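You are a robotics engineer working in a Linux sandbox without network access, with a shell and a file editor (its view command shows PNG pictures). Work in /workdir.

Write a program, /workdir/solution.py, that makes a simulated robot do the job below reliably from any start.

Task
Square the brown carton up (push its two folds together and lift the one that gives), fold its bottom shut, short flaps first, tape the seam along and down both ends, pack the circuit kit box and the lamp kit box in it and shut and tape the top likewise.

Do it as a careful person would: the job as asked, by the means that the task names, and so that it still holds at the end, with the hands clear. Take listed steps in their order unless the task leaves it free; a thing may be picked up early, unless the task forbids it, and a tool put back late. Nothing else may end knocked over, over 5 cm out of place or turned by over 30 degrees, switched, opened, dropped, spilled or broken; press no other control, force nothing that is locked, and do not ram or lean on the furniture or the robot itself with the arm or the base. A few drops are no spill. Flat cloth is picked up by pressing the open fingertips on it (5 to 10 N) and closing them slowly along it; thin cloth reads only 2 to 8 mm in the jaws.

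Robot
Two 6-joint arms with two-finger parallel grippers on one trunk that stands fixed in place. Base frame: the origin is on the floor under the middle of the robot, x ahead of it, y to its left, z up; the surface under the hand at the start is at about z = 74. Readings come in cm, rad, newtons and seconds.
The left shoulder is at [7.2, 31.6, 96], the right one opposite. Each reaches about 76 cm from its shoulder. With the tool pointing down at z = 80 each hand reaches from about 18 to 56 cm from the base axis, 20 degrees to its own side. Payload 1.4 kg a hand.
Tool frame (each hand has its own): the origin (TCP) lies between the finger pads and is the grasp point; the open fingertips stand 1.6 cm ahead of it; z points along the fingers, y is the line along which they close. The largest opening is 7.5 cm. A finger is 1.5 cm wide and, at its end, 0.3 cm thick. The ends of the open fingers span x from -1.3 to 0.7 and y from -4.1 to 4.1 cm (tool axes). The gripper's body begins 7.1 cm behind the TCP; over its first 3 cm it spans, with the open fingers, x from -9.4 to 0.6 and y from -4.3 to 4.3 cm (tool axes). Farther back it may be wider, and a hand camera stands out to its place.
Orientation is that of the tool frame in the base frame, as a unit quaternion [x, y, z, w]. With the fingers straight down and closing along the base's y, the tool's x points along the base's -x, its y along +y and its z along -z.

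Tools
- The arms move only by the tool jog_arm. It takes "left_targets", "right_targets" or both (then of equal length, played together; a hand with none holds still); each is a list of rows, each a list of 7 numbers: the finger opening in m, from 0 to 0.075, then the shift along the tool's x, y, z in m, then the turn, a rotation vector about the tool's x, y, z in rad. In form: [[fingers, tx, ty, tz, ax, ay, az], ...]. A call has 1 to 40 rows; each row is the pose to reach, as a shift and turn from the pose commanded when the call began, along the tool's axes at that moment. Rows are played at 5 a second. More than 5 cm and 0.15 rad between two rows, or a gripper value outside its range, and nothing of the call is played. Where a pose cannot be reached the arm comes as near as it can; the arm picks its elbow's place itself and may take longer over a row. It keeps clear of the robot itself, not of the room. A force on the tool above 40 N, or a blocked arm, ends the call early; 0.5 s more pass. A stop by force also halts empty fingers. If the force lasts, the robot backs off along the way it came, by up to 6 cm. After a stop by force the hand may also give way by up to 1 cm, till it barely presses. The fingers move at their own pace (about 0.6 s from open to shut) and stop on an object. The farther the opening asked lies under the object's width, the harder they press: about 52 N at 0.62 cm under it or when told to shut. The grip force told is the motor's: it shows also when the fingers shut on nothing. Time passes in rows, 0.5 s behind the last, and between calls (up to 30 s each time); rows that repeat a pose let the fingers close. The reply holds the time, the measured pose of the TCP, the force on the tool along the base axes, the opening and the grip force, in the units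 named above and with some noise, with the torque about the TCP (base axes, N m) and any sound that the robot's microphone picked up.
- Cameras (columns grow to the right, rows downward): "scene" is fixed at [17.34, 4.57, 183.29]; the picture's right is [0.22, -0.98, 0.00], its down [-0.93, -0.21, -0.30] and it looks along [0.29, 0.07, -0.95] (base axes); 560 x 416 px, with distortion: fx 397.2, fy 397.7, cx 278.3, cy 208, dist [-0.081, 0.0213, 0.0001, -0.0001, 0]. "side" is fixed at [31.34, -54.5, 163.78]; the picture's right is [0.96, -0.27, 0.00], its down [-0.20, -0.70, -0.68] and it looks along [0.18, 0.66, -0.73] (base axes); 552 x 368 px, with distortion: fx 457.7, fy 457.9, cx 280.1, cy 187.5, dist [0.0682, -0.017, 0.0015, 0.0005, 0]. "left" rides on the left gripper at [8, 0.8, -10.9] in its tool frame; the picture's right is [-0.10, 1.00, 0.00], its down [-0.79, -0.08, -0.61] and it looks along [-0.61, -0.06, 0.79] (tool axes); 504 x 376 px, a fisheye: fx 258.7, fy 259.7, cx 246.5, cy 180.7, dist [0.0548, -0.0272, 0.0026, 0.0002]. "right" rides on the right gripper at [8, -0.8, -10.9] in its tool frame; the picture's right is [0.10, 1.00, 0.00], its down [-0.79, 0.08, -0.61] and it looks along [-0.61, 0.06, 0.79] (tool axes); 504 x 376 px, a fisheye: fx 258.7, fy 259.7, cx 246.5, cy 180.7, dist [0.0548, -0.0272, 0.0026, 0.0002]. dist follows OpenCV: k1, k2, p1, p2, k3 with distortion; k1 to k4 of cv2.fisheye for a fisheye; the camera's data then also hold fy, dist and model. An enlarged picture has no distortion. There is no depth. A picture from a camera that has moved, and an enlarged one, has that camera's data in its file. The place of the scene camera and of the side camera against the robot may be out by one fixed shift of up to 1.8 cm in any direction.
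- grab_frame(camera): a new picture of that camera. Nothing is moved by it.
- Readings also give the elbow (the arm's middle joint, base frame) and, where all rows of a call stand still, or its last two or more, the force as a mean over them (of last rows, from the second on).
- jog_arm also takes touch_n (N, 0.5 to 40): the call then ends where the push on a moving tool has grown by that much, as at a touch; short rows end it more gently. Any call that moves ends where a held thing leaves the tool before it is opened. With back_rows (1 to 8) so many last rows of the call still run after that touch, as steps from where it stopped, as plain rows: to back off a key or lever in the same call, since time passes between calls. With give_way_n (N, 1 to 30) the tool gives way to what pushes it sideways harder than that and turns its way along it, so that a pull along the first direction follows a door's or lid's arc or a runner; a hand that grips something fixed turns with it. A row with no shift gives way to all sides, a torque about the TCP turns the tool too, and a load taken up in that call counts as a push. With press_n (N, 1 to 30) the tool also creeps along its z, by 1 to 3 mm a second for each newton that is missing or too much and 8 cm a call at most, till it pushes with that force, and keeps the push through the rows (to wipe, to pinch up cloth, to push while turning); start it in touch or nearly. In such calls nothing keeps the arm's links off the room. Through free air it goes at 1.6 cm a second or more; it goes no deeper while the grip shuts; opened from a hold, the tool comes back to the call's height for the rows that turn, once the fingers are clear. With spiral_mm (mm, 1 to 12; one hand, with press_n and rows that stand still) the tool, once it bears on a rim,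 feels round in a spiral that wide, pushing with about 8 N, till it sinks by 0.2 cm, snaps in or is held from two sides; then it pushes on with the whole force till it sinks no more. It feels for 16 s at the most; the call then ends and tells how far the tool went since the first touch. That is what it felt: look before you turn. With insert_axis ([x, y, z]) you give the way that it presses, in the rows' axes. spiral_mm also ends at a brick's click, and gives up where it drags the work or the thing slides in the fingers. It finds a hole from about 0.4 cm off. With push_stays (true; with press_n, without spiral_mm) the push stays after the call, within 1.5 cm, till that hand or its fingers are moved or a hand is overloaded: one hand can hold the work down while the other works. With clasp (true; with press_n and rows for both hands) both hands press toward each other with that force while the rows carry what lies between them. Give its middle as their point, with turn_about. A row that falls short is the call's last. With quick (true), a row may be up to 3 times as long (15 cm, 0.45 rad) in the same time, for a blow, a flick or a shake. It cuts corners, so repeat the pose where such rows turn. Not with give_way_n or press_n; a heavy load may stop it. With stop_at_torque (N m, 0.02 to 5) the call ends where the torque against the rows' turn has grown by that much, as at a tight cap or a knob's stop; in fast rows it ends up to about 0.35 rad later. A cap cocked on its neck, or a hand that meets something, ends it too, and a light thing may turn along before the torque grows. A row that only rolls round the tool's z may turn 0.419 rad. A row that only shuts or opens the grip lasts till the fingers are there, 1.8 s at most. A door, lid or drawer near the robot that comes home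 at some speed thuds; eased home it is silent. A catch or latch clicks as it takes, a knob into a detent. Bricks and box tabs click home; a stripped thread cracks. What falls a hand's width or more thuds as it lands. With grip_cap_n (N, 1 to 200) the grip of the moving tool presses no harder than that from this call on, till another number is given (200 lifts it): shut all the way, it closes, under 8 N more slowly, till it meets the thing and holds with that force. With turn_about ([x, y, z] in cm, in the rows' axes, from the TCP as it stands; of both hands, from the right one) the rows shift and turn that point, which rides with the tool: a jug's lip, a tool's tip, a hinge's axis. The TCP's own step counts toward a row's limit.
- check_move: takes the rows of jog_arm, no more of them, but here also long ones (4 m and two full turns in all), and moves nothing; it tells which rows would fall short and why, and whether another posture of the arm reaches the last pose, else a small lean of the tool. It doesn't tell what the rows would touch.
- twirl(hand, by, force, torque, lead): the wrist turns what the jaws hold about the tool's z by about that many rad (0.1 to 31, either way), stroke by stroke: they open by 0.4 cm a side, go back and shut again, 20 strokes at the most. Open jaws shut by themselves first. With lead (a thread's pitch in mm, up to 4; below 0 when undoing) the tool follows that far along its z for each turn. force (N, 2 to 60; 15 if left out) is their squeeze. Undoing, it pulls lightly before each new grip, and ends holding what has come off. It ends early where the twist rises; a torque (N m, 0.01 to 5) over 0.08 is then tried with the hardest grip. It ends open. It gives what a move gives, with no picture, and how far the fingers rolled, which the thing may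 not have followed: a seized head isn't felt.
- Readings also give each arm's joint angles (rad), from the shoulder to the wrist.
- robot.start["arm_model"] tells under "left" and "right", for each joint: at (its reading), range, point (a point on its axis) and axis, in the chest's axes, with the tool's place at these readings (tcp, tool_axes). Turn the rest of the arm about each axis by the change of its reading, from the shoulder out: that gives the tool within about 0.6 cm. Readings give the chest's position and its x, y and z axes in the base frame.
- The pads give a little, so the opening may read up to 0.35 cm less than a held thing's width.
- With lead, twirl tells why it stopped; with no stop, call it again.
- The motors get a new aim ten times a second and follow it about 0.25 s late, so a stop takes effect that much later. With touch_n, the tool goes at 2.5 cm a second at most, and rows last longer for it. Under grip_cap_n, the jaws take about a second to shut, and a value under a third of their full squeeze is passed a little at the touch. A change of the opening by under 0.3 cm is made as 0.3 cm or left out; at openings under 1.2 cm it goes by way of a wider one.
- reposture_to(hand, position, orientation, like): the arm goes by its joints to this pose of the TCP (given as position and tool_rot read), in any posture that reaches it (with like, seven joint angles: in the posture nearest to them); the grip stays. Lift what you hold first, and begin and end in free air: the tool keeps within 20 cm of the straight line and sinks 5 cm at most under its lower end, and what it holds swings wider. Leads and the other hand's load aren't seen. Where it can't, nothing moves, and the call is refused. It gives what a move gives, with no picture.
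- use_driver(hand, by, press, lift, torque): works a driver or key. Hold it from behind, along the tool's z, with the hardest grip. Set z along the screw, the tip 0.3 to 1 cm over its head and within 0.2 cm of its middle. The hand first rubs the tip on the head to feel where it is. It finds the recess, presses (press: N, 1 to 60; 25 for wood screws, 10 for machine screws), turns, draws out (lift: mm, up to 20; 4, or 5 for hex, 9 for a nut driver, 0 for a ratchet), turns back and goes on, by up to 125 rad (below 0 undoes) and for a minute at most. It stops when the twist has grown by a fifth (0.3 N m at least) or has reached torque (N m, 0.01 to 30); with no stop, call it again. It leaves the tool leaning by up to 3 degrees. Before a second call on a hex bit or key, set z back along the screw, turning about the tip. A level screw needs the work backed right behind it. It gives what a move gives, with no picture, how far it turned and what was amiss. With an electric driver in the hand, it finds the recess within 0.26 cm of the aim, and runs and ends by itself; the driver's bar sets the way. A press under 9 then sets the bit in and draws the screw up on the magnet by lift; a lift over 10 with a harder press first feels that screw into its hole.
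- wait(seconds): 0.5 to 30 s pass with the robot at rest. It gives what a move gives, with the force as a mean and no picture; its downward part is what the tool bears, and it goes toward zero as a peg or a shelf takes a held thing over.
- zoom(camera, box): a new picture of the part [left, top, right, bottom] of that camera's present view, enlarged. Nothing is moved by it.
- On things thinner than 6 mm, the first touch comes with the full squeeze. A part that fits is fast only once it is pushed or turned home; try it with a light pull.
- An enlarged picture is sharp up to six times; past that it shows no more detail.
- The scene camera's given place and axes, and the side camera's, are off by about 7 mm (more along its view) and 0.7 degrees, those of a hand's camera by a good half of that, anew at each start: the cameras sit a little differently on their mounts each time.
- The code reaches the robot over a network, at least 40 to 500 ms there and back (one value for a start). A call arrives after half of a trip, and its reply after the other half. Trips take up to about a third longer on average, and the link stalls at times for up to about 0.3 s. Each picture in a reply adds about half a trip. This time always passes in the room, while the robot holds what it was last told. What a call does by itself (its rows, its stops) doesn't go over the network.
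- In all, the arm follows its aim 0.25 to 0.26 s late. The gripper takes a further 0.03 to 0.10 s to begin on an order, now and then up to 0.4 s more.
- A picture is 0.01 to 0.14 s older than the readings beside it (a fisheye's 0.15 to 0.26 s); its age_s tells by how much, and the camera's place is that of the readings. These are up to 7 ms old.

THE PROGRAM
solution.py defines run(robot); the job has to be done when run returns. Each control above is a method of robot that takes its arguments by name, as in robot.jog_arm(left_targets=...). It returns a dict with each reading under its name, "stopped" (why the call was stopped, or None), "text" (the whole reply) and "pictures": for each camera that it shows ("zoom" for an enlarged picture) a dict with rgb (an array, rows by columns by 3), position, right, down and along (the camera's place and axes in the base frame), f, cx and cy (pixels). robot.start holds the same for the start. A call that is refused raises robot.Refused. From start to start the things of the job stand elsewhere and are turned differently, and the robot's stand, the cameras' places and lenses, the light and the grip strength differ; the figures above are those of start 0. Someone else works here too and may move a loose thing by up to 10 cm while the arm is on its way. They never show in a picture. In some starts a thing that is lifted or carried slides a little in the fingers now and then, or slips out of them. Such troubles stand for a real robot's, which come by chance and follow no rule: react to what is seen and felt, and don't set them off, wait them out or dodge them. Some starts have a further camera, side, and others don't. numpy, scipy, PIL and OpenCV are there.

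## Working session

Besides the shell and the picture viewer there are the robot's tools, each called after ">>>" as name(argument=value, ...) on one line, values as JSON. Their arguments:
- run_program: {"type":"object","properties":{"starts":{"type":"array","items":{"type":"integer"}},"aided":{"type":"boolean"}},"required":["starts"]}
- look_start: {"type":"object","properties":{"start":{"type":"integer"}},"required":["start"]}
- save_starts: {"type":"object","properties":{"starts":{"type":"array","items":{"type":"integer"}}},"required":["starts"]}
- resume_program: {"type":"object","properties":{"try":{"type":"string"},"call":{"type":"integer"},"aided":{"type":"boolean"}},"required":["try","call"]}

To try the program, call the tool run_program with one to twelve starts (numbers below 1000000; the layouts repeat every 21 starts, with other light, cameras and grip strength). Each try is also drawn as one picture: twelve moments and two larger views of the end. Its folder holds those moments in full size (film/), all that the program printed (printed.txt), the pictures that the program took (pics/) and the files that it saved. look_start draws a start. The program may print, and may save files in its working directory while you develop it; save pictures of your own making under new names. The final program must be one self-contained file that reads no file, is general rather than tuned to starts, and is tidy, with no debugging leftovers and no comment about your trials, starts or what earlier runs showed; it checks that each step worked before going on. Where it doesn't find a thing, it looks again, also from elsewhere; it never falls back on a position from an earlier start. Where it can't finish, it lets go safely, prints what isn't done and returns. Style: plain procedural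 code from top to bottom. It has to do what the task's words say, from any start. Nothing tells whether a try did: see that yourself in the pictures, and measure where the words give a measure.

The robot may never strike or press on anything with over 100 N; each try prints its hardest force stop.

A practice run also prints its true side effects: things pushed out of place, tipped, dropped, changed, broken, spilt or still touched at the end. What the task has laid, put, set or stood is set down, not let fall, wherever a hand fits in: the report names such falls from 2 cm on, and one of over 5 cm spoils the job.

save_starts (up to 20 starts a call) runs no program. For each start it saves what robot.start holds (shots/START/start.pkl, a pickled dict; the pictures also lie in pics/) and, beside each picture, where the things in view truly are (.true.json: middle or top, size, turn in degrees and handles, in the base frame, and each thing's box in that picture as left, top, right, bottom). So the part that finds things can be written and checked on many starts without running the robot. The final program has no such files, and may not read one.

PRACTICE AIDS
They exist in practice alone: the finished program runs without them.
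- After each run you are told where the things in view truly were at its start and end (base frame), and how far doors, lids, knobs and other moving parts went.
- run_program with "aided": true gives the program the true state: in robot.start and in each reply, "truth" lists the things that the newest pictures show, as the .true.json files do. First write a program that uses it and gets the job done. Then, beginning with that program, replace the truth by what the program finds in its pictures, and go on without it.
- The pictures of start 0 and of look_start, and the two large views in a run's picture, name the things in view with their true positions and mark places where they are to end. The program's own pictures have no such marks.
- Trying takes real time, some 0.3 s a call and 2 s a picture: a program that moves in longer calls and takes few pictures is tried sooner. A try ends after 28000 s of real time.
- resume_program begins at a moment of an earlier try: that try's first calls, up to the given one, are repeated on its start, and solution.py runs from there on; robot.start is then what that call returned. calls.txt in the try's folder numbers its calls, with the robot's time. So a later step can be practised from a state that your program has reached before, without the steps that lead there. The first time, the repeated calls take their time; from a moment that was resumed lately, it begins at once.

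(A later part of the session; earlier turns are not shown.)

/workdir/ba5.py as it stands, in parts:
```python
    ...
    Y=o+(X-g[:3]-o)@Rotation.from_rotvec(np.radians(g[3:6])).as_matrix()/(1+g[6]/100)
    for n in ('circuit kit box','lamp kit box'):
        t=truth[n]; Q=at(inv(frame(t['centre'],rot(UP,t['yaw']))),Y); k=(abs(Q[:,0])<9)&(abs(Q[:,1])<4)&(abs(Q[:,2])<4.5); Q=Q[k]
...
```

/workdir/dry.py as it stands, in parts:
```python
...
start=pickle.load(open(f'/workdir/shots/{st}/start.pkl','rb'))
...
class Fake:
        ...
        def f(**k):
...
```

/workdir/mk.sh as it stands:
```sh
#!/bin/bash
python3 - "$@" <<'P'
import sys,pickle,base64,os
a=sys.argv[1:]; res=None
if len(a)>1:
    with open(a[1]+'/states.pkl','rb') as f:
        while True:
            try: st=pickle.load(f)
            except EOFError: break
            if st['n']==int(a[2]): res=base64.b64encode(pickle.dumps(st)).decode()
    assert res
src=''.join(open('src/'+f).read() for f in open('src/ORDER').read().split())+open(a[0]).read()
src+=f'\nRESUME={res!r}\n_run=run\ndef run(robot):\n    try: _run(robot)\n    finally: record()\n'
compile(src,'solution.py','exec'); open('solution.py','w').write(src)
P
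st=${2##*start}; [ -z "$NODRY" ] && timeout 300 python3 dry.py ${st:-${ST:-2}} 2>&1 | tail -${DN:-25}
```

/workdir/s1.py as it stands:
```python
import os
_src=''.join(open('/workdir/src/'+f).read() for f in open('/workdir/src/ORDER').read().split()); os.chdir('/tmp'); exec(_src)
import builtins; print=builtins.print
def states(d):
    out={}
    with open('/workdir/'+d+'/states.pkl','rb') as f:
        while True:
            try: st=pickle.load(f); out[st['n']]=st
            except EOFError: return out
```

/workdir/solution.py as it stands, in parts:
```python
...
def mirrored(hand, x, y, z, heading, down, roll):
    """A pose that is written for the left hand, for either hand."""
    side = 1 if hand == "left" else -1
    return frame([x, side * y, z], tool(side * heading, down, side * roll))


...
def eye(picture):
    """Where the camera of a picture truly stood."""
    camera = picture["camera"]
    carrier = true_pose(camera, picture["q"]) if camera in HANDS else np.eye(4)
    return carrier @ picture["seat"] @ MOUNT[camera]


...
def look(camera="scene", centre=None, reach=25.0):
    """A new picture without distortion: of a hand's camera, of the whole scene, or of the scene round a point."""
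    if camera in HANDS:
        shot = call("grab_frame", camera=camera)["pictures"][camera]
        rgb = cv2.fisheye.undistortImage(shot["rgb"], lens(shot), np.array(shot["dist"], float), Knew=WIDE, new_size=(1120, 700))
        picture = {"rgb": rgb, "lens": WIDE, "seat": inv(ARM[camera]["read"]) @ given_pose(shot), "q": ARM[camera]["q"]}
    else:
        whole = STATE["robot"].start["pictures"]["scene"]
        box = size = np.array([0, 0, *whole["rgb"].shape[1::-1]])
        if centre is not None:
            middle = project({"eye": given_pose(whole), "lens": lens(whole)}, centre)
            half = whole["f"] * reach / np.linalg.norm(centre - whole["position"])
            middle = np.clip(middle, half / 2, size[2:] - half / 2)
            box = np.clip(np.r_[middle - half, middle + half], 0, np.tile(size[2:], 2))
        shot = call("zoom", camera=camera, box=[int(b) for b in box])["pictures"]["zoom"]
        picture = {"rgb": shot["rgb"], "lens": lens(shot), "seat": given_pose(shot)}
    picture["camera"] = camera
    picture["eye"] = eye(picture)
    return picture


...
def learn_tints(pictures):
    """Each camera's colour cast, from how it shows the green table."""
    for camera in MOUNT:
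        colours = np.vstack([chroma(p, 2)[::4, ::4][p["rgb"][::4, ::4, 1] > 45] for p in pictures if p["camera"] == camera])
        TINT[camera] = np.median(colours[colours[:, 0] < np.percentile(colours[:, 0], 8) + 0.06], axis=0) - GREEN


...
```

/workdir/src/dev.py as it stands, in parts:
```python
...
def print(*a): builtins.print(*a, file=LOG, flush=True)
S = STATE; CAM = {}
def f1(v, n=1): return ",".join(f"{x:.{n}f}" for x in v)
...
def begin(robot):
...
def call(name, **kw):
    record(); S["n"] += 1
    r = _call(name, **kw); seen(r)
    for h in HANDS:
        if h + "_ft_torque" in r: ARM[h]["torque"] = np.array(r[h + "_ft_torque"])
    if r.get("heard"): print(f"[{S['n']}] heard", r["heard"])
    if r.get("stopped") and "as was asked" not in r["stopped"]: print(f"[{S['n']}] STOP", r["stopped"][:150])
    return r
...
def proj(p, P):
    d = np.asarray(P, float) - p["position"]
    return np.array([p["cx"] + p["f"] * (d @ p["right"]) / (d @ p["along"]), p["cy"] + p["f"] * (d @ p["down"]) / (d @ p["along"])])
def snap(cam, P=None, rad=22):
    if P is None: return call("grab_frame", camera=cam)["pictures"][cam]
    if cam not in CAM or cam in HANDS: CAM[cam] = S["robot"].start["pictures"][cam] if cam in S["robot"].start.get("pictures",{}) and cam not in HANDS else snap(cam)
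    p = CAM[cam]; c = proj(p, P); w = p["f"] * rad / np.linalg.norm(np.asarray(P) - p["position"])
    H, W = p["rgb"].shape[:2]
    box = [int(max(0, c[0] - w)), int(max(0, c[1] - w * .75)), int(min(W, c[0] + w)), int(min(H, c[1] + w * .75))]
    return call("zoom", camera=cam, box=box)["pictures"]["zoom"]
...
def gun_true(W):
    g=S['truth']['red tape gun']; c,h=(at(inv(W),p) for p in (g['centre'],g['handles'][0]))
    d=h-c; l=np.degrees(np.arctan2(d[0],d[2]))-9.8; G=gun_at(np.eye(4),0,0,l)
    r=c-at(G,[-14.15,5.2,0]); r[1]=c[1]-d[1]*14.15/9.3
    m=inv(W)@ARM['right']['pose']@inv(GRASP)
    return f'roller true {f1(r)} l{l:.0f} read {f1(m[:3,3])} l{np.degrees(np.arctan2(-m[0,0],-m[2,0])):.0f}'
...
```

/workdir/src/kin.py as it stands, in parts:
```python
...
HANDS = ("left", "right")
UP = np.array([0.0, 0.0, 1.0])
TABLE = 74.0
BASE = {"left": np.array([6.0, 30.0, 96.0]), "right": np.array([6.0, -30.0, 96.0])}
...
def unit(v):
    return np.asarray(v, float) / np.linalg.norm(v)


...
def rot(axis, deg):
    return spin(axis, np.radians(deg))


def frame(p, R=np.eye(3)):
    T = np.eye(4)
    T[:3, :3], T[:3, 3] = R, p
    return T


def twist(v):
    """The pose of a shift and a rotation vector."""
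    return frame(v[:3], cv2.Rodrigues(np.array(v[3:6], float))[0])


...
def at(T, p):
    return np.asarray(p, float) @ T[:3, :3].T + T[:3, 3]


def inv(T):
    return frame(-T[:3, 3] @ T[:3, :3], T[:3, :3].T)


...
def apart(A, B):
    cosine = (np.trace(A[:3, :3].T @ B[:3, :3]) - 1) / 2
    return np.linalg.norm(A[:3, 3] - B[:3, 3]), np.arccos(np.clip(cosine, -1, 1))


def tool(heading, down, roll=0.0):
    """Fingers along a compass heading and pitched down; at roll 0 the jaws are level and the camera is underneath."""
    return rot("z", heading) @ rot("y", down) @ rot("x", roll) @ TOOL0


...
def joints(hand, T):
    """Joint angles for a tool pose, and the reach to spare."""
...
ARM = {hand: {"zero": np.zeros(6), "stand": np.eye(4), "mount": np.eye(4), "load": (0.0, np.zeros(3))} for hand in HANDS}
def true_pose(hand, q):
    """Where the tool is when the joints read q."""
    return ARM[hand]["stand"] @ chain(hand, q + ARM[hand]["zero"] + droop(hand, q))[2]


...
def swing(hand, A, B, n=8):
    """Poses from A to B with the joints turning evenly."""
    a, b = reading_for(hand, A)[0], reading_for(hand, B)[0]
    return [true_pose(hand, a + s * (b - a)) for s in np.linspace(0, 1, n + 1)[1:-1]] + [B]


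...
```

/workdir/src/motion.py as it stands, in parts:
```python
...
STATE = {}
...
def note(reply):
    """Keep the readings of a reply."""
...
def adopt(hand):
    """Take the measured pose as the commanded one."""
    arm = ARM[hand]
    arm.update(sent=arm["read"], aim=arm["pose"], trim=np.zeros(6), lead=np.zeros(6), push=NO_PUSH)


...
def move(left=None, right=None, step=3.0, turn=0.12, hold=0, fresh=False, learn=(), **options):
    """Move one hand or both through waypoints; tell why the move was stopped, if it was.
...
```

```bash
cd /workdir && cat > src/sight.py <<'E'


# ---------------------------------------------------------------- seeing

MOUNT = {camera: np.eye(4) for camera in ("left", "right", "scene")}
TINT = {}
GREEN = np.array([-0.21, -0.145])
COLOUR = {"card": (0.22, -0.33), "yellow": (0.1, -0.9), "purple": (0.4, 0.33), "red": (0.8, -0.1), "orange": (0.35, -0.85)}
WIDE = np.array([[400.0, 0, 560], [0, 400, 340], [0, 0, 1]])
GRID = np.mgrid[15:105:0.5, -75:75:0.5].transpose(1, 2, 0)
PARK = (24, 48, 99, 0, 85, 0)
VIEWS = [(30, 28, 103, -35, 20, -100), (45, 12, 95, -100, 20, -100), (45, 18, 90, -100, 65, 0), (55, 30, 90, 20, 40, -70),
         (27, 17, 90, 15, 60, 25), (48, 15, 95, -5, 20, 100), (45, 12, 90, -40, 20, 100), (25, 20, 90, -10, 80, 90)]


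def block(low, high):
    """The six faces of a cuboid."""
    cube = [np.roll([s, a, b], k) for k in range(3) for s in (-1, 1) for a, b in ((-1, -1), (-1, 1), (1, 1), (1, -1))]
    return (np.add(low, high) + np.reshape(cube, (6, 4, 3)) * np.subtract(high, low)) / 2


def drum(x, y, radius, low, high):
    """The faces of an upright cylinder."""
    half = radius * np.tan(np.pi / 16)
    return np.vstack([at(frame([x, y, 0], rot("z", a)), block([-radius, -half, low], [radius, half, high])) for a in np.arange(0, 180, 22.5)])


KIT = block([-7.95, -2.35, 0], [7.95, 2.35, 6.45])
SHAPES = {
    "flat carton": {"card": np.vstack([block([-18.4, -12.7, 0], [3.5, 12.7, 0.35]), block([3.5, -12.45, 0.3], [18.4, 12.45, 0.7]),
                                       block([-18.4, -12.45, 0.35], [-3.5, 12.45, 0.8]), block([-3.5, -12.7, 0.9], [18.4, 12.7, 1.25])])},
    "circuit kit box": {"purple": KIT},
    "lamp kit box": {"yellow": KIT},
    "tape gun": {"orange": drum(-10.7, 6.2, 5.4, 0.5, 5.3), "red": block([-29.5, 2.55, 1.3], [-16.8, 4.65, 4.5])},
}
PLACE = {}


def placed(x, y, yaw, z=0.0):
    return frame([x, y, TABLE + z], rot("z", yaw))


def moved(shape, place):
    return [(colour, at(placed(*place), faces)) for colour, faces in shape.items()]


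def mirrored(hand, x, y, z, heading, down, roll):
    """A pose that is written for the left hand, for either hand."""
    side = 1 if hand == "left" else -1
    return frame([x, side * y, z], tool(side * heading, down, side * roll))


def lens(shot):
    return np.array([[shot["f"], 0, shot["cx"]], [0, shot.get("fy", shot["f"]), shot["cy"]], [0, 0, 1]])


def given_pose(shot):
    return frame(shot["position"], Rotation.from_matrix(np.column_stack([shot["right"], shot["down"], shot["along"]])).as_matrix())


def eye(picture):
    """Where the camera of a picture truly stood."""
    camera = picture["camera"]
    carrier = true_pose(camera, picture["q"]) if camera in HANDS else np.eye(4)
    return carrier @ picture["seat"] @ MOUNT[camera]


def project(picture, points):
    p = at(inv(picture["eye"]), points) @ picture["lens"].T
    return np.clip(p[..., :2] / np.maximum(p[..., 2:], 1e-3), -1e4, 1e4)


def look(camera="scene", centre=None, reach=25.0):
    """A new picture without distortion: of a hand's camera, of the whole scene, or of the scene round a point."""
    if camera in HANDS:
        shot = call("grab_frame", camera=camera)["pictures"][camera]
        rgb = cv2.fisheye.undistortImage(shot["rgb"], lens(shot), np.array(shot["dist"], float), Knew=WIDE, new_size=(1120, 700))
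        picture = {"rgb": rgb, "lens": WIDE, "seat": inv(ARM[camera]["read"]) @ given_pose(shot), "q": ARM[camera]["q"]}
    else:
        whole = STATE["scene"]
        box = size = np.array([0, 0, *whole["rgb"].shape[1::-1]])
        if centre is not None:
            middle = project({"eye": given_pose(whole), "lens": lens(whole)}, centre)
            half = whole["f"] * reach / np.linalg.norm(np.subtract(centre, whole["position"]))
            middle = np.clip(middle, half / 2, size[2:] - half / 2)
            box = np.clip(np.r_[middle - half, middle + half], 0, np.tile(size[2:], 2))
        shot = call("zoom", camera=camera, box=[int(b) for b in box])["pictures"]["zoom"]
        picture = {"rgb": shot["rgb"], "lens": lens(shot), "seat": given_pose(shot)}
    logs = np.log(cv2.GaussianBlur(picture["rgb"].astype(np.float32), (0, 0), 1.0) + 4)
    picture.update(camera=camera, chroma=logs[..., ::2] - logs[..., 1:2])
    picture["eye"] = eye(picture)
    return picture


def learn_tints(pictures):
    """Each camera's colour cast, from how it shows the green table."""
    for camera in {p["camera"] for p in pictures}:
        colours = np.vstack([p["chroma"][::4, ::4][p["rgb"][::4, ::4, 1] > 45] for p in pictures if p["camera"] == camera])
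        TINT[camera] = np.median(colours[colours[:, 0] < np.percentile(colours[:, 0], 8) + 0.06], axis=0) - GREEN


def likeness(picture, colour):
    """+1 where a picture shows a colour, -1 where it shows the table, 0 elsewhere."""
    if colour not in picture:
        axis = np.array(COLOUR[colour]) - GREEN
        x = picture["chroma"] - TINT[picture["camera"]] - GREEN
        along, beside = x @ (axis / (axis @ axis)), x @ unit([axis[1], -axis[0]])
        near = (np.abs(beside) < 0.11 + 0.12 * np.clip(along, 0, 2) * np.linalg.norm(axis)) & (along < 2) & (picture["rgb"].max(2) > 12)
        picture[colour] = (np.clip(2 * along - 1, -1, 1) * near).astype(np.float32)
    return picture[colour]


def sample(picture, colour, points):
    """The likeness to a colour that a picture shows at a two-dimensional array of points."""
    return cv2.remap(likeness(picture, colour), project(picture, points).astype(np.float32), None, cv2.INTER_LINEAR)


def top_view(picture, colour, height):
    return sample(picture, colour, np.dstack([GRID, np.full(GRID.shape[:2], TABLE + height)]))


def search(pictures, shape, yaws):
    """The place on the table where the footprint of a shape suits the pictures best."""
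    views = {colour: sum(top_view(p, colour, 0.7 * faces[..., 2].max()) for p in pictures) for colour, faces in shape.items()}
    best = (-np.inf,)
    for yaw in yaws:
        score = 0
        for colour, faces in moved(shape, (0, 0, yaw)):
            inside = np.zeros((129, 129), np.float32)
            for quad in faces:
                cv2.fillConvexPoly(inside, np.rint(2 * quad[:, 1::-1] + 64).astype(np.int32), 1)
            ring = cv2.dilate(inside, np.ones((9, 9))) - inside
            score = score + cv2.filter2D(views[colour], -1, inside / inside.sum() - 0.5 * ring / ring.sum(), borderType=cv2.BORDER_CONSTANT)
        best = max(best, (score.max(), *GRID.reshape(-1, 2)[score.argmax()], yaw))
    return np.array(best[1:])


def dots(faces):
    """Points along the sides of faces."""
    s = np.linspace(0.05, 0.95, 10)[:, None, None, None]
    return (faces * (1 - s) + np.roll(faces, -1, axis=1) * s).reshape(-1, 3)


def outline(picture, colour, faces, reach):
    """The dots of some faces that are seen on their outline, the outward normals there, how far out the outline is seen
    (in pixels) and how many dots should be seen."""
    corners, points = project(picture, faces), project(picture, dots(faces))
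    size = np.array(picture["rgb"].shape[1::-1])
    ahead = (at(inv(picture["eye"]), faces)[..., 2] > 3).all(1)
    mask = np.zeros(size[::-1], np.float32)
    for quad in corners[ahead]:
        cv2.fillConvexPoly(mask, (16 * quad).astype(np.int32), 1, shift=4)
    side = np.roll(corners, -1, axis=1) - corners
    normal = side[..., ::-1] * [1, -1] / (np.linalg.norm(side, axis=2, keepdims=True) + 1e-9)
    normal *= np.sign((normal * (corners - corners.mean(1, keepdims=True))).sum(2, keepdims=True)) * ahead[:, None, None]
    normal = np.tile(normal.reshape(-1, 2), (10, 1))

    def profile(image, index, steps):
        xy = (points[index, None] + normal[index, None] * steps[:, None]).astype(np.float32)
        return cv2.remap(image, xy, None, cv2.INTER_LINEAR) if len(index) else xy[..., 0]

    index = np.flatnonzero(((points > 2) & (points < size - 3)).all(1) & normal.any(1))
    index = index[profile(mask, index, np.array([1.5, 5.0])).max(1) < 0.3]
    index = index[np.unique((points[index] // 7) @ [1, 1000], return_index=True)[1]]
    sums = np.pad(profile(likeness(picture, colour), index, np.arange(-reach - 5, reach + 5) + 0.5).cumsum(1), ((0, 0), (1, 0)))
    inner, outer = sums[:, 5:-5] - sums[:, :-10], sums[:, 10:] - sums[:, 5:-5]
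    best = (inner - outer - 0.02 * np.abs(np.arange(-reach, reach + 1))).argmax(1)
    inner, outer = inner[np.arange(len(best)), best], outer[np.arange(len(best)), best]
    seen = (inner > 1.8) & (outer < -1.8)
    return index[seen], normal[index[seen]], (best - reach + (inner + outer) / 2)[seen], len(index)


def fit(pictures, model, guess, spread, reaches=(40, 25, 15, 8, 5)):
    """Fit the numbers of a model, which gives colours and faces, to the outlines in some pictures.

    Gives the numbers, their uncertainties and the share of the outlines that is seen where the model has it.
    """
    values, spread = np.array(guess, float), np.array(spread, float)

    def across(values, found):
        points = [dots(faces) for _, faces in model(values)]
        return np.concatenate([(project(p, P[f[0]]) * f[1]).sum(1) for (p, P), f in zip(itertools.product(pictures, points), found)])

    for reach in reaches:
        found = [outline(p, *part, reach) for p, part in itertools.product(pictures, model(values))]
        off, now = np.concatenate([f[2] for f in found]), across(values, found)
        J = 100 * np.array([across(values + d, found) - now for d in np.diag(spread / 100)]).T
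        change = np.zeros(len(values))
        for _ in range(5):
            weighted = J.T * 0.15 / ((reach / 5) ** 2 + (off - J @ change) ** 2)
            doubt = np.linalg.inv(weighted @ J + np.eye(len(values)))
            change = doubt @ (weighted @ off - (values - guess) / spread)
        values += change * spread
    model(values)
    return values, np.sqrt(np.diag(doubt)) * spread, np.sum(np.abs(off - J @ change) < 2.5) / max(1, sum(f[3] for f in found))


def locate(pictures, shape, guess):
    """The place of a shape near a guess, or None if the pictures do not bear it out."""
    place, doubt, share = fit(pictures, lambda v: moved(shape, v), guess, [5, 5, 15])
    STATE["fit"] = (doubt, share)
    return place if share > 0.3 and (doubt < [0.25, 0.25, 1.5]).all() else None


def table_outline(picture):
    """The table top as a convex polygon."""
    green = cv2.morphologyEx((top_view(picture, "card", 0) < -0.5).astype(np.uint8), cv2.MORPH_OPEN, np.ones((3, 3)))
    _, labels, stats, _ = cv2.connectedComponentsWithStats(green)
    return cv2.convexHull(GRID[np.isin(labels, 1 + np.flatnonzero(stats[1:, 4] > 0.1 * stats[1:, 4].max()))].astype(np.float32))


def on_table(points):
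    """How far the outermost of some points is inside the table's edge."""
    return min(cv2.pointPolygonTest(STATE["table"], (float(p[0]), float(p[1])), True) for p in points)


def go(fast=True, **poses):
    """Swing the hands through free air to these poses, jaws shut."""
    return move(**{hand: [(T, 0) for T in swing(hand, ARM[hand]["aim"], pose, 6)] for hand, pose in poses.items()}, step=4.5, turn=0.13, hold=2, fresh=True)


def park(*hands):
    go(**{hand: mirrored(hand, *PARK) for hand in hands})


def set_errors(errors, pictures):
    """Put errors into the model: per arm those of its joints, stand and camera, then the scene camera's and the table's height."""
    for hand, e in zip(HANDS, errors[:36].reshape(2, 3, 6)):
        ARM[hand].update(zero=e[0].copy(), stand=frame(BASE[hand] + errors[42] * UP) @ twist(e[1]) @ frame(-BASE[hand]))
        MOUNT[hand] = twist(e[2])
    MOUNT["scene"] = twist(errors[36:42])
    for picture in pictures:
        picture["eye"] = eye(picture)


def adjust(pictures, names):
    """Fit the errors of the arms and cameras, and the places of some things, to the pictures."""
    def model(values):
        set_errors(values[:43], pictures)
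        return [part for name, place in zip(names, values[43:].reshape(-1, 3)) for part in moved(SHAPES[name], place)]

    arm = [0.045] * 6 + [0.5, 0.5, 0.3, 0.007, 0.007, 0.002] + [0.3] * 3 + [0.008] * 3
    spread = arm * 2 + [1.3] * 3 + [0.014] * 3 + [0.7] + [4, 4, 8] * len(names)
    values, _, share = fit(pictures, model, np.r_[np.zeros(43), np.ravel([PLACE[name] for name in names])], spread, (80, 50, 30, 20, 12, 8, 5, 4))
    PLACE.update(zip(names, values[43:].reshape(-1, 3)))
    STATE["errors"] = values
    return share
E
cat > e44.py <<'E'
def run(robot):
    begin(robot); S['scene']=robot.start['pictures']['scene']
    for h in HANDS: ARM[h].update(zero=np.zeros(6),stand=np.eye(4))
    note(robot.start)
    for h in HANDS: adopt(h)
    park(*HANDS); pics=[look()]; learn_tints(pics)
    for n in SHAPES:
        g=search(pics[:1],SHAPES[n],range(-180,180 if 'gun' in n else 0,6)); pics.append(look('scene',placed(*g)[:3,3],26 if n in('flat carton','tape gun') else 16))
    for pair in zip(VIEWS,VIEWS[::-1]):
        go(**{h:mirrored(h,*v) for h,v in zip(HANDS,pair)})
        pics+=[look(h) for h in HANDS]
    park(*HANDS)
    for p in pics: p.pop('chroma'); [p.pop(c,0) for c in COLOUR]
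    pickle.dump((pics,S['truth']),open('calib.pkl','wb'))
E
./mk.sh e44.py
```

```text
!! [9] left margin 5.1 clear 15.2 [ -4.  54.  60.  83. -69.   7.]
!! [12] left margin 5.2 clear 14.4 [ -4.  53.  60.  83. -67.  12.]
!! [24] right margin 5.1 clear 14.4 [ 4. 54. 60. 83. 69. -7.]
dry ok, calls to 31
```

```bash
cd /workdir && sed -i 's/(45, 18, 90, -100, 65, 0)/(45, 18, 90, -95, 58, 0)/' src/sight.py && ./mk.sh e44.py
```

```text
!! [9] left margin 5.1 clear 15.2 [ -4.  54.  60.  83. -69.   7.]
!! [12] left margin 5.6 clear 14.6 [ -4.  53.  60.  82. -67.  12.]
!! [24] right margin 5.1 clear 14.6 [ 4. 54. 60. 83. 69. -7.]
dry ok, calls to 31
```

>>> run_program(starts=[2,8,16,7,18,1], aided=true)

```text
start 2: the program ran to its end; ended at 54 s after 31 calls; force stops 0; side effects: none; picture: runs/069_start2/film.png
truly, at the start (base frame, cm): brown carton middle [48.0, 4.7, 74.2], turned -104.0 degrees; circuit kit box middle [49.1, 32.3, 77.2], turned 18.0 degrees; brown carton inside top [43.6, 5.8, 81.8], turned -104.0 degrees; lamp kit box middle [45.8, 46.6, 77.2], turned -130.0 degrees; red tape gun middle [54.0, -29.7, 76.9], turned 16.0 degrees; brown carton right bottom flap middle [35.2, -11.1, 74.4], turned to -0.0 degrees (shut 90.0, open 0.0); brown carton right wall middle [43.4, -13.2, 74.4], turned to 2.0 degrees (shut 90.0, open 0.0); brown carton back bottom flap middle [35.7, -7.6, 75.1], turned to 0.0 degrees (shut 90.0, open 0.0); brown carton back wall middle [44.3, -9.8, 75.1], turned to 178.0 degrees (shut 90.0, open 0.0); brown carton back top flap middle [52.9, -12.0, 75.1], turned to 0.0 degrees (shut 90.0, open 0.0); scrap tray middle [56.5, -63.0, 75.5], turned -90.0 degrees
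truly, at the end (base frame, cm): brown carton middle [48.0, 4.7, 74.2], turned -104.0 degrees; circuit kit box middle [49.1, 32.3, 77.2], turned 18.0 degrees; brown carton inside top [43.6, 5.8, 81.8], turned -104.0 degrees; lamp kit box middle [45.8, 46.6, 77.2], turned -130.0 degrees; scrap tray middle [56.5, -63.0, 75.5], turned -90.0 degrees; red tape gun middle [54.0, -29.7, 76.9], turned 16.0 degrees
truly, parts that move: brown carton right bottom flap turns from 90 (shut) to 0 (open) degrees: -0 at the start, -0 to -0 on the way, -0 at the end; brown carton right wall turns from 90 (shut) to 0 (open) degrees: 2 at the start, 2 to 2 on the way, 2 at the end; brown carton back bottom flap turns from 90 (shut) to 0 (open) degrees: 0 at the start, 0 to 0 on the way, 0 at the end; brown carton back wall turns from 90 (shut) to 0 (open) degrees: 178 at the start, 178 to 178 on the way, 178 at the end; brown carton back top flap turns from 90 (shut) to 0 (open) degrees: 0 at the start, 0 to 0 on the way, 0 at the end; brown carton front bottom flap turns from 90 (shut) to 0 (open) degrees: 0 at the start, 0 to 0 on the way, 0 at the end; brown carton left bottom flap turns from 90 (shut) to 0 (open) degrees: 0 at the start, 0 to 0 on the way, 0 at the end; brown carton left wall turns from 90 (shut) to 0 (open) degrees: 2 at the start, 2 to 2 on the way, 2 at the end

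start 8: the program ran to its end; ended at 63 s after 31 calls; force stops 0; side effects: none; picture: runs/069_start8/film.png
truly, at the start (base frame, cm): brown carton middle [47.9, 15.3, 74.2], turned -24.0 degrees; circuit kit box middle [43.7, 34.5, 77.2], turned -5.0 degrees; brown carton inside top [46.1, 11.2, 81.8], turned -24.0 degrees; lamp kit box middle [50.2, 45.1, 77.2], turned -23.0 degrees; brown carton left bottom flap middle [41.2, 9.0, 74.8], turned to 0.0 degrees (shut 90.0, open 0.0); brown carton front bottom flap middle [44.3, 7.2, 74.2], turned to 0.0 degrees (shut 90.0, open 0.0); brown carton left wall middle [44.7, 16.7, 74.8], turned to 2.0 degrees (shut 90.0, open 0.0); brown carton back bottom flap middle [57.9, 1.0, 75.1], turned to 0.0 degrees (shut 90.0, open 0.0); brown carton left top flap middle [48.2, 24.5, 74.8], turned to 0.0 degrees (shut 90.0, open 0.0); brown carton front top flap middle [51.6, 23.4, 74.2], turned to 0.0 degrees (shut 90.0, open 0.0); brown carton right bottom flap middle [61.3, -0.1, 74.4], turned to -0.0 degrees (shut 90.0, open 0.0); red tape gun middle [53.6, -20.3, 76.9], turned -6.0 degrees; brown carton back wall middle [61.6, 9.1, 75.1], turned to 178.0 degrees (shut 90.0, open 0.0)
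truly, at the end (base frame, cm): brown carton middle [47.9, 15.3, 74.2], turned -24.0 degrees; circuit kit box middle [43.7, 34.5, 77.2], turned -5.0 degrees; brown carton inside top [46.1, 11.2, 81.8], turned -24.0 degrees; lamp kit box middle [50.2, 45.1, 77.2], turned -23.0 degrees; scrap tray middle [56.5, -58.0, 75.5], turned -90.0 degrees; brown carton left top flap middle [48.2, 24.5, 74.8], turned to 0.0 degrees (shut 90.0, open 0.0); buzzer middle [56.5, -77.0, 89.2], turned -90.0 degrees; red tier middle [56.5, -77.0, 86.6], turned -90.0 degrees
truly, parts that move: brown carton left bottom flap turns from 90 (shut) to 0 (open) degrees: 0 at the start, 0 to 0 on the way, 0 at the end; brown carton front bottom flap turns from 90 (shut) to 0 (open) degrees: 0 at the start, 0 to 0 on the way, 0 at the end; brown carton left wall turns from 90 (shut) to 0 (open) degrees: 2 at the start, 2 to 2 on the way, 2 at the end; brown carton back bottom flap turns from 90 (shut) to 0 (open) degrees: 0 at the start, 0 to 0 on the way, 0 at the end; brown carton left top flap turns from 90 (shut) to 0 (open) degrees: 0 at the start, 0 to 0 on the way, 0 at the end; brown carton front top flap turns from 90 (shut) to 0 (open) degrees: 0 at the start, 0 to 0 on the way, 0 at the end; brown carton right bottom flap turns from 90 (shut) to 0 (open) degrees: -0 at the start, -0 to -0 on the way, -0 at the end; brown carton back wall turns from 90 (shut) to 0 (open) degrees: 178 at the start, 178 to 178 on the way, 178 at the end

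start 16: the program ran to its end; ended at 59 s after 31 calls; force stops 0; side effects: none; picture: runs/069_start16/film.png
truly, at the start (base frame, cm): circuit kit box middle [67.2, -8.7, 77.2], turned -42.0 degrees; brown carton inside top [44.1, -15.2, 81.8], turned -117.0 degrees; lamp kit box middle [73.8, 2.8, 77.2], turned 123.0 degrees; brown carton back bottom flap middle [33.3, -26.5, 75.1], turned to 0.0 degrees (shut 90.0, open 0.0); brown carton right bottom flap middle [32.1, -29.8, 74.4], turned to -0.0 degrees (shut 90.0, open 0.0); brown carton front bottom flap middle [40.2, -13.1, 74.2], turned to 0.0 degrees (shut 90.0, open 0.0); brown carton left bottom flap middle [42.2, -10.2, 74.8], turned to 0.0 degrees (shut 90.0, open 0.0); brown carton back wall middle [41.2, -30.5, 75.1], turned to 178.0 degrees (shut 90.0, open 0.0); brown carton right wall middle [39.6, -33.7, 74.4], turned to 2.0 degrees (shut 90.0, open 0.0); brown carton left wall middle [49.7, -14.1, 74.8], turned to 2.0 degrees (shut 90.0, open 0.0); brown carton back top flap middle [49.1, -34.6, 75.1], turned to 0.0 degrees (shut 90.0, open 0.0); brown carton front top flap middle [56.0, -21.3, 74.2], turned to 0.0 degrees (shut 90.0, open 0.0); brown carton left top flap middle [57.2, -18.0, 74.8], turned to 0.0 degrees (shut 90.0, open 0.0); red tape gun middle [34.3, -50.8, 76.9], turned -15.0 degrees
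truly, at the end (base frame, cm): brown carton middle [48.1, -17.2, 74.2], turned -117.0 degrees; circuit kit box middle [67.2, -8.7, 77.2], turned -42.0 degrees; brown carton inside top [44.1, -15.2, 81.8], turned -117.0 degrees; lamp kit box middle [73.8, 2.8, 77.2], turned 123.0 degrees; red tape gun middle [34.3, -50.8, 76.9], turned -15.0 degrees; brown carton right bottom flap middle [32.1, -29.8, 74.4], turned to -0.0 degrees (shut 90.0, open 0.0); brown carton right wall middle [39.6, -33.7, 74.4], turned to 2.0 degrees (shut 90.0, open 0.0); brown carton back bottom flap middle [33.3, -26.5, 75.1], turned to 0.0 degrees (shut 90.0, open 0.0); brown carton back wall middle [41.2, -30.5, 75.1], turned to 178.0 degrees (shut 90.0, open 0.0); brown carton back top flap middle [49.1, -34.6, 75.1], turned to 0.0 degrees (shut 90.0, open 0.0); scrap tray middle [9.5, -77.4, 75.5], turned -135.0 degrees; enamel mug middle [50.1, 81.2, 94.0], turned -85.0 degrees
truly, parts that move: brown carton back bottom flap turns from 90 (shut) to 0 (open) degrees: 0 at the start, 0 to 0 on the way, 0 at the end; brown carton right bottom flap turns from 90 (shut) to 0 (open) degrees: -0 at the start, -0 to -0 on the way, -0 at the end; brown carton front bottom flap turns from 90 (shut) to 0 (open) degrees: 0 at the start, 0 to 0 on the way, 0 at the end; brown carton left bottom flap turns from 90 (shut) to 0 (open) degrees: 0 at the start, 0 to 0 on the way, 0 at the end; brown carton back wall turns from 90 (shut) to 0 (open) degrees: 178 at the start, 178 to 178 on the way, 178 at the end; brown carton right wall turns from 90 (shut) to 0 (open) degrees: 2 at the start, 2 to 2 on the way, 2 at the end; brown carton left wall turns from 90 (shut) to 0 (open) degrees: 2 at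 the start, 2 to 2 on the way, 2 at the end; brown carton back top flap turns from 90 (shut) to 0 (open) degrees: 0 at the start, 0 to 0 on the way, 0 at the end

start 7: the program ran to its end; ended at 54 s after 31 calls; force stops 0; side effects: none; picture: runs/069_start7/film.png
truly, at the start (base frame, cm): brown carton middle [52.0, 4.5, 74.2], turned -90.0 degrees; circuit kit box middle [60.1, 20.4, 77.2], turned -3.0 degrees; brown carton inside top [47.5, 4.5, 81.8], turned -90.0 degrees; lamp kit box middle [52.5, 42.1, 77.2], turned 51.0 degrees; brown carton back bottom flap middle [43.1, -10.5, 75.1], turned to 0.0 degrees (shut 90.0, open 0.0); brown carton front bottom flap middle [43.1, 4.5, 74.2], turned to 0.0 degrees (shut 90.0, open 0.0); brown carton right bottom flap middle [43.5, -14.0, 74.4], turned to -0.0 degrees (shut 90.0, open 0.0); brown carton left bottom flap middle [43.5, 8.0, 74.8], turned to 0.0 degrees (shut 90.0, open 0.0); brown carton back wall middle [52.0, -10.5, 75.1], turned to 178.0 degrees (shut 90.0, open 0.0); brown carton right wall middle [52.0, -14.0, 74.4], turned to 2.0 degrees (shut 90.0, open 0.0); brown carton left wall middle [52.0, 8.0, 74.8], turned to 2.0 degrees (shut 90.0, open 0.0); brown carton back top flap middle [60.9, -10.5, 75.1], turned to 0.0 degrees (shut 90.0, open 0.0); brown carton right top flap middle [60.5, -14.0, 74.4], turned to -0.0 degrees (shut 90.0, open 0.0); brown carton front top flap middle [60.9, 4.5, 74.2], turned to 0.0 degrees (shut 90.0, open 0.0); brown carton left top flap middle [60.5, 8.0, 74.8], turned to 0.0 degrees (shut 90.0, open 0.0)
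truly, at the end (base frame, cm): brown carton middle [52.0, 4.5, 74.2], turned -90.0 degrees; circuit kit box middle [60.1, 20.4, 77.2], turned -3.0 degrees; brown carton inside top [47.5, 4.5, 81.8], turned -90.0 degrees; lamp kit box middle [52.5, 42.1, 77.2], turned 51.0 degrees; red tape gun middle [55.4, -34.6, 76.9], turned 10.0 degrees
truly, parts that move: brown carton back bottom flap turns from 90 (shut) to 0 (open) degrees: 0 at the start, 0 to 0 on the way, 0 at the end; brown carton front bottom flap turns from 90 (shut) to 0 (open) degrees: 0 at the start, 0 to 0 on the way, 0 at the end; brown carton right bottom flap turns from 90 (shut) to 0 (open) degrees: -0 at the start, -0 to -0 on the way, -0 at the end; brown carton left bottom flap turns from 90 (shut) to 0 (open) degrees: 0 at the start, 0 to 0 on the way, 0 at the end; brown carton back wall turns from 90 (shut) to 0 (open) degrees: 178 at the start, 178 to 178 on the way, 178 at the end; brown carton right wall turns from 90 (shut) to 0 (open) degrees: 2 at the start, 2 to 2 on the way, 2 at the end; brown carton left wall turns from 90 (shut) to 0 (open) degrees: 2 at the start, 2 to 2 on the way, 2 at the end; brown carton back top flap turns from 90 (shut) to 0 (open) degrees: 0 at the start, 0 to 0 on the way, 0 at the end

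start 18: the program ran to its end; ended at 52 s after 31 calls; force stops 0; side effects: none; picture: runs/069_start18/film.png
truly, at the start (base frame, cm): circuit kit box middle [41.7, 37.4, 77.2], turned -15.0 degrees; brown carton inside top [44.0, 19.7, 81.8], turned -124.0 degrees; lamp kit box middle [47.3, 52.9, 77.2], turned -13.0 degrees; brown carton right bottom flap middle [30.4, 6.5, 74.4], turned to -0.0 degrees (shut 90.0, open 0.0); brown carton back bottom flap middle [32.0, 9.7, 75.1], turned to 0.0 degrees (shut 90.0, open 0.0); brown carton back wall middle [39.4, 4.7, 75.1], turned to 178.0 degrees (shut 90.0, open 0.0); brown carton back top flap middle [46.8, -0.2, 75.1], turned to 0.0 degrees (shut 90.0, open 0.0); brown carton front bottom flap middle [40.3, 22.1, 74.2], turned to 0.0 degrees (shut 90.0, open 0.0); brown carton left bottom flap middle [42.6, 24.8, 74.8], turned to 0.0 degrees (shut 90.0, open 0.0); brown carton left wall middle [49.7, 20.1, 74.8], turned to 2.0 degrees (shut 90.0, open 0.0); brown carton front top flap middle [55.1, 12.3, 74.2], turned to 0.0 degrees (shut 90.0, open 0.0); red tape gun middle [53.3, -19.6, 76.9], turned 31.0 degrees; brown carton left top flap middle [56.7, 15.4, 74.8], turned to 0.0 degrees (shut 90.0, open 0.0)
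truly, at the end (base frame, cm): brown carton middle [47.7, 17.2, 74.2], turned -124.0 degrees; circuit kit box middle [41.7, 37.4, 77.2], turned -15.0 degrees; brown carton inside top [44.0, 19.7, 81.8], turned -124.0 degrees; lamp kit box middle [47.3, 52.9, 77.2], turned -13.0 degrees; scrap tray middle [51.5, -58.0, 75.5], turned -90.0 degrees; brown carton left bottom flap middle [42.6, 24.8, 74.8], turned to 0.0 degrees (shut 90.0, open 0.0); brown carton front bottom flap middle [40.3, 22.1, 74.2], turned to 0.0 degrees (shut 90.0, open 0.0); buzzer middle [51.5, -77.0, 89.2], turned -90.0 degrees; red tier middle [51.5, -77.0, 86.6], turned -90.0 degrees; amber tier middle [51.5, -77.0, 83.0], turned -90.0 degrees; green tier middle [51.5, -77.0, 79.4], turned -90.0 degrees
truly, parts that move: brown carton right bottom flap turns from 90 (shut) to 0 (open) degrees: -0 at the start, -0 to -0 on the way, -0 at the end; brown carton back bottom flap turns from 90 (shut) to 0 (open) degrees: 0 at the start, 0 to 0 on the way, 0 at the end; brown carton back wall turns from 90 (shut) to 0 (open) degrees: 178 at the start, 178 to 178 on the way, 178 at the end; brown carton back top flap turns from 90 (shut) to 0 (open) degrees: 0 at the start, 0 to 0 on the way, 0 at the end; brown carton front bottom flap turns from 90 (shut) to 0 (open) degrees: 0 at the start, 0 to 0 on the way, 0 at the end; brown carton left bottom flap turns from 90 (shut) to 0 (open) degrees: 0 at the start, 0 to 0 on the way, 0 at the end; brown carton left wall turns from 90 (shut) to 0 (open) degrees: 2 at the start, 2 to 2 on the way, 2 at the end; brown carton front top flap turns from 90 (shut) to 0 (open) degrees: 0 at the start, 0 to 0 on the way, 0 at the end

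start 1: the program ran to its end; ended at 52 s after 31 calls; force stops 0; side effects: none; picture: runs/069_start1/film.png
truly, at the start (base frame, cm): brown carton middle [49.7, -10.2, 74.2], turned -59.0 degrees; circuit kit box middle [51.2, 13.3, 77.2], turned 169.0 degrees; brown carton inside top [45.9, -12.5, 81.8], turned -59.0 degrees; lamp kit box middle [48.2, 24.9, 77.2], turned 20.0 degrees; brown carton back bottom flap middle [49.9, -27.6, 75.1], turned to 0.0 degrees (shut 90.0, open 0.0); brown carton right bottom flap middle [52.1, -30.4, 74.4], turned to -0.0 degrees (shut 90.0, open 0.0); red tape gun middle [58.6, -46.1, 76.9], turned 10.0 degrees; brown carton front bottom flap middle [42.1, -14.8, 74.2], turned to 0.0 degrees (shut 90.0, open 0.0); brown carton left bottom flap middle [40.7, -11.6, 74.8], turned to 0.0 degrees (shut 90.0, open 0.0); brown carton back wall middle [57.5, -23.0, 75.1], turned to 178.0 degrees (shut 90.0, open 0.0); brown carton right wall middle [59.3, -26.1, 74.4], turned to 2.0 degrees (shut 90.0, open 0.0)
truly, at the end (base frame, cm): brown carton middle [49.7, -10.2, 74.2], turned -59.0 degrees; circuit kit box middle [51.2, 13.3, 77.2], turned 169.0 degrees; brown carton inside top [45.9, -12.5, 81.8], turned -59.0 degrees; lamp kit box middle [48.2, 24.9, 77.2], turned 20.0 degrees; brown carton back bottom flap middle [49.9, -27.6, 75.1], turned to 0.0 degrees (shut 90.0, open 0.0); brown carton right bottom flap middle [52.1, -30.4, 74.4], turned to -0.0 degrees (shut 90.0, open 0.0); red tape gun middle [58.6, -46.1, 76.9], turned 10.0 degrees
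truly, parts that move: brown carton back bottom flap turns from 90 (shut) to 0 (open) degrees: 0 at the start, 0 to 0 on the way, 0 at the end; brown carton right bottom flap turns from 90 (shut) to 0 (open) degrees: -0 at the start, -0 to -0 on the way, -0 at the end; brown carton front bottom flap turns from 90 (shut) to 0 (open) degrees: 0 at the start, 0 to 0 on the way, 0 at the end; brown carton left bottom flap turns from 90 (shut) to 0 (open) degrees: 0 at the start, 0 to 0 on the way, 0 at the end; brown carton back wall turns from 90 (shut) to 0 (open) degrees: 178 at the start, 178 to 178 on the way, 178 at the end; brown carton right wall turns from 90 (shut) to 0 (open) degrees: 2 at the start, 2 to 2 on the way, 2 at the end; brown carton left wall turns from 90 (shut) to 0 (open) degrees: 2 at the start, 2 to 2 on the way, 2 at the end; brown carton left top flap turns from 90 (shut) to 0 (open) degrees: 0 at the start, 0 to 0 on the way, 0 at the end
```

```bash
cd /workdir && cat >> s1.py <<'E'
def rechroma(pics):
    for p in pics:
        logs=np.log(cv2.GaussianBlur(p["rgb"].astype(np.float32), (0, 0), 1.0) + 4); p['chroma']=logs[..., ::2] - logs[..., 1:2]
def overlay(pics,parts,out='/workdir/v/a.jpg',cols=4,w=400):
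    ims=[]
    for p in pics:
        im=np.clip(p['rgb'][...,::-1]*1.3,0,255).astype(np.uint8).copy()
        for c,f in parts:
            i,n,o,_=outline(p,c,f,10); xy=project(p,dots(f))[i]
            for a,b,d in zip(xy,n,o): cv2.line(im,tuple(a.astype(int)),tuple((a+b*d*4).astype(int)),(255,0,0),2); cv2.circle(im,tuple(a.astype(int)),2,(255,255,255),-1)
        ims.append(cv2.resize(im,(w,w*3//4),interpolation=cv2.INTER_AREA))
    ims+= [ims[0]*0]*(-len(ims)%cols)
    cv2.imwrite(out,np.vstack([np.hstack(ims[i:i+cols]) for i in range(0,len(ims),cols)]))
def true_places(truth):
    c=truth['brown carton']; y=np.radians(c['yaw']); g=truth['red tape gun']
    return np.array([[c['centre'][0]+7.5*np.cos(y),c['centre'][1]+7.5*np.sin(y),c['yaw']]]+[(*truth[n]['centre'][:2],truth[n]['yaw']) for n in ('circuit kit box','lamp kit box')]+[[*at(placed(*g['centre'][:2],g['yaw']),[14.15,-5.2,0])[:2],g['yaw']]])
E
cat > /tmp/t.py <<'E'
exec(open('/workdir/s1.py').read()); import glob,sys,copy
POS=[(h,mirrored(h,*v)) for h in HANDS for v in [(45,5,80,-30,60,0),(45,-5,85,-60,45,-40),(42,8,83,-125,30,-62),(45,20,76,-60,48,-60)]]
QS=[joints(h,T)[0] for h,T in POS]
for d in sorted(glob.glob('/workdir/runs/069*'))[int(sys.argv[1])::2]:
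    allp,truth=pickle.load(open(d+'/calib.pkl','rb')); rechroma(allp); t=time.time()
    learn_tints(allp); tp=true_places(truth); out=[]; names=list(SHAPES)[:3]
    for sel in ((0,2,4,6),(1,3,5,7),range(8)):
        pics=allp[:5]+[allp[5+2*k+j] for k in sel for j in (0,1)]; set_errors(np.zeros(43),allp); t=time.time()
        for i,n in enumerate(names): PLACE[n]=locate([pics[0],pics[1+i]],SHAPES[n],search(pics[:1],SHAPES[n],range(-180,0,6)))
        q=adjust(pics,names); e=STATE['errors']
        out.append([inv(placed(*e[43:46]))@true_pose(h,q) for (h,_),q in zip(POS,QS)])
    PLACE['tape gun']=locate(pics,SHAPES['tape gun'],search(pics,SHAPES['tape gun'],range(-180,180,6)))
    E=np.array(list(PLACE.values()))-tp; E[:,2]=(E[:,2]+90)%180-90
    print(d[-8:],round(time.time()-t),round(q,2),'z',f1(e[42:43],2),f1(np.degrees(e[:6]),1),f1(np.degrees(e[18:24]),1),'things',*map(f1,E),STATE['fit'])
    print('    ',*(np.array([apart(a,b) for a,b in zip(out[0],out[1])]).T*[[.5],[28]]))
    if d.endswith('t2'): overlay([pics[4]]+pics[6::2][:7],moved(SHAPES['tape gun'],PLACE['tape gun']))
E
export OMP_NUM_THREADS=1; (python3 /tmp/t.py 0 > /tmp/dl.txt 2>&1 &) ; python3 /tmp/t.py 1; sleep 8; cat /tmp/dl.txt
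```

```text
Traceback (most recent call last):
  File "/tmp/t.py", line 13, in <module>
    E=np.array(list(PLACE.values()))-tp; E[:,2]=(E[:,2]+90)%180-90
      ~~~~~~~~^^^^^^^^^^^^^^^^^^^^^^
ValueError: setting an array element with a sequence. The requested array has an inhomogeneous shape after 1 dimensions. The detected shape was (4,) + inhomogeneous part.
```

View /workdir/v/a.jpg

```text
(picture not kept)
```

```bash
cd /workdir && rm v/a.jpg; python3 - <<'E'
s=open('/tmp/t.py').read()
s=s.replace("    PLACE['tape gun']=locate(pics,SHAPES['tape gun'],search(pics,SHAPES['tape gun'],range(-180,180,6)))\n","""    g=search(pics,SHAPES['tape gun'],range(-180,180,6))
    sh=lambda v:{"orange": drum(-10.7, 6.2, 5.4+v[0], 0.5+v[1], 5.3+v[2]), "red": block([-29.5+v[3], 2.55-v[4], 1.3+v[5]], [-16.8, 4.65+v[4], 4.5+v[6]])}
    v,db,share=fit(pics,lambda v:moved(sh(v[3:]),v[:3]),np.r_[g,np.zeros(7)],[5,5,15]+[.5]*7,(40,25,15,8,5,5)); PLACE['tape gun']=v[:3]; STATE['fit']=(f1(g-v[:3]),f1(v[3:],2),round(share,2))
""")
open('/tmp/t.py','w').write(s)
E
export OMP_NUM_THREADS=1; python3 /tmp/t.py 0 > /tmp/dl.txt 2>&1 & python3 /tmp/t.py 1; wait; cat /tmp/dl.txt
```

```text
_start16 14 0.49 z 0.14 -1.8,-0.9,0.7,-3.5,1.8,-1.0 -0.6,0.5,0.5,0.7,-1.5,-6.6 things -0.4,-1.1,-0.6 -0.2,-1.5,-1.2 0.0,-1.4,-1.0 -0.4,-1.3,-1.0 ('0.7,1.8,4.0', '-0.19,0.15,0.59,-0.16,-0.13,0.16,0.07', np.float64(0.26))
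     [0.13 0.1  0.02 0.24 0.21 0.26 0.17 0.18] [0.09 0.1  0.15 0.09 0.31 0.32 0.23 0.18]
9_start2 9 0.58 z -0.08 -1.4,-0.6,-1.0,-4.2,1.3,-2.4 -0.8,0.3,0.5,-3.4,0.9,3.3 things 1.4,-0.5,-0.7 1.7,-0.3,-0.2 1.9,-0.5,-0.8 1.3,-0.8,-0.4 ('0.2,1.1,2.4', '-0.16,0.01,0.39,0.10,0.04,0.08,0.05', np.float64(0.34))
     [0.13 0.16 0.12 0.09 0.14 0.16 0.26 0.14] [0.29 0.32 0.2  0.24 0.35 0.34 0.5  0.35]
9_start8 9 0.6 z 0.11 -0.7,0.7,-0.4,-1.4,0.8,0.0 -0.5,0.2,0.2,-1.3,1.1,1.2 things 0.5,-0.2,-0.8 0.6,0.1,-0.7 0.6,0.1,-0.4 0.5,-0.3,0.1 ('-0.1,0.3,-0.1', '-0.19,0.07,0.04,0.13,-0.02,0.17,0.02', np.float64(0.36))
     [0.1  0.12 0.03 0.07 0.13 0.15 0.32 0.15] [0.3  0.31 0.16 0.18 0.22 0.17 0.29 0.23]
9_start1 14 0.52 z -0.13 -0.2,-0.9,-0.1,2.5,1.4,1.7 0.6,-0.5,0.5,-2.1,0.6,0.6 things 0.1,0.4,0.9 -0.4,0.6,0.1 -0.6,0.4,0.7 0.6,0.5,0.5 ('-0.6,2.7,7.5', '-0.16,0.19,0.18,0.01,-0.08,0.16,0.00', np.float64(0.35))
     [0.08 0.07 0.37 0.27 0.2  0.22 0.27 0.2 ] [0.33 0.36 0.2  0.35 0.24 0.28 0.45 0.31]
_start18 9 0.51 z 0.07 -1.0,0.2,-0.5,-1.0,-0.8,0.7 -0.7,0.1,1.1,2.1,-1.6,1.9 things -0.0,-0.9,-0.6 0.3,-0.6,-0.4 0.5,-0.9,-0.8 -0.4,-1.5,-0.8 ('0.3,0.3,-0.2', '0.02,0.10,-0.08,0.07,-0.06,0.06,-0.10', np.float64(0.31))
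     [0.15 0.15 0.19 0.23 0.14 0.15 0.15 0.13] [0.11 0.11 0.22 0.1  0.4  0.44 0.5  0.47]
9_start7 9 0.53 z -0.37 -1.0,-1.2,0.4,-3.5,-1.3,-0.6 -1.7,-0.0,-0.1,3.4,1.9,2.7 things 0.2,-0.9,-1.3 0.6,-0.9,-0.8 1.0,-0.7,-0.4 -0.2,-1.1,-0.2 ('-0.5,3.4,8.2', '-0.06,0.15,0.13,-0.17,-0.20,0.06,0.05', np.float64(0.33))
     [0.13 0.15 0.17 0.25 0.11 0.11 0.12 0.06] [0.34 0.41 0.54 0.4  0.35 0.34 0.45 0.41]
```

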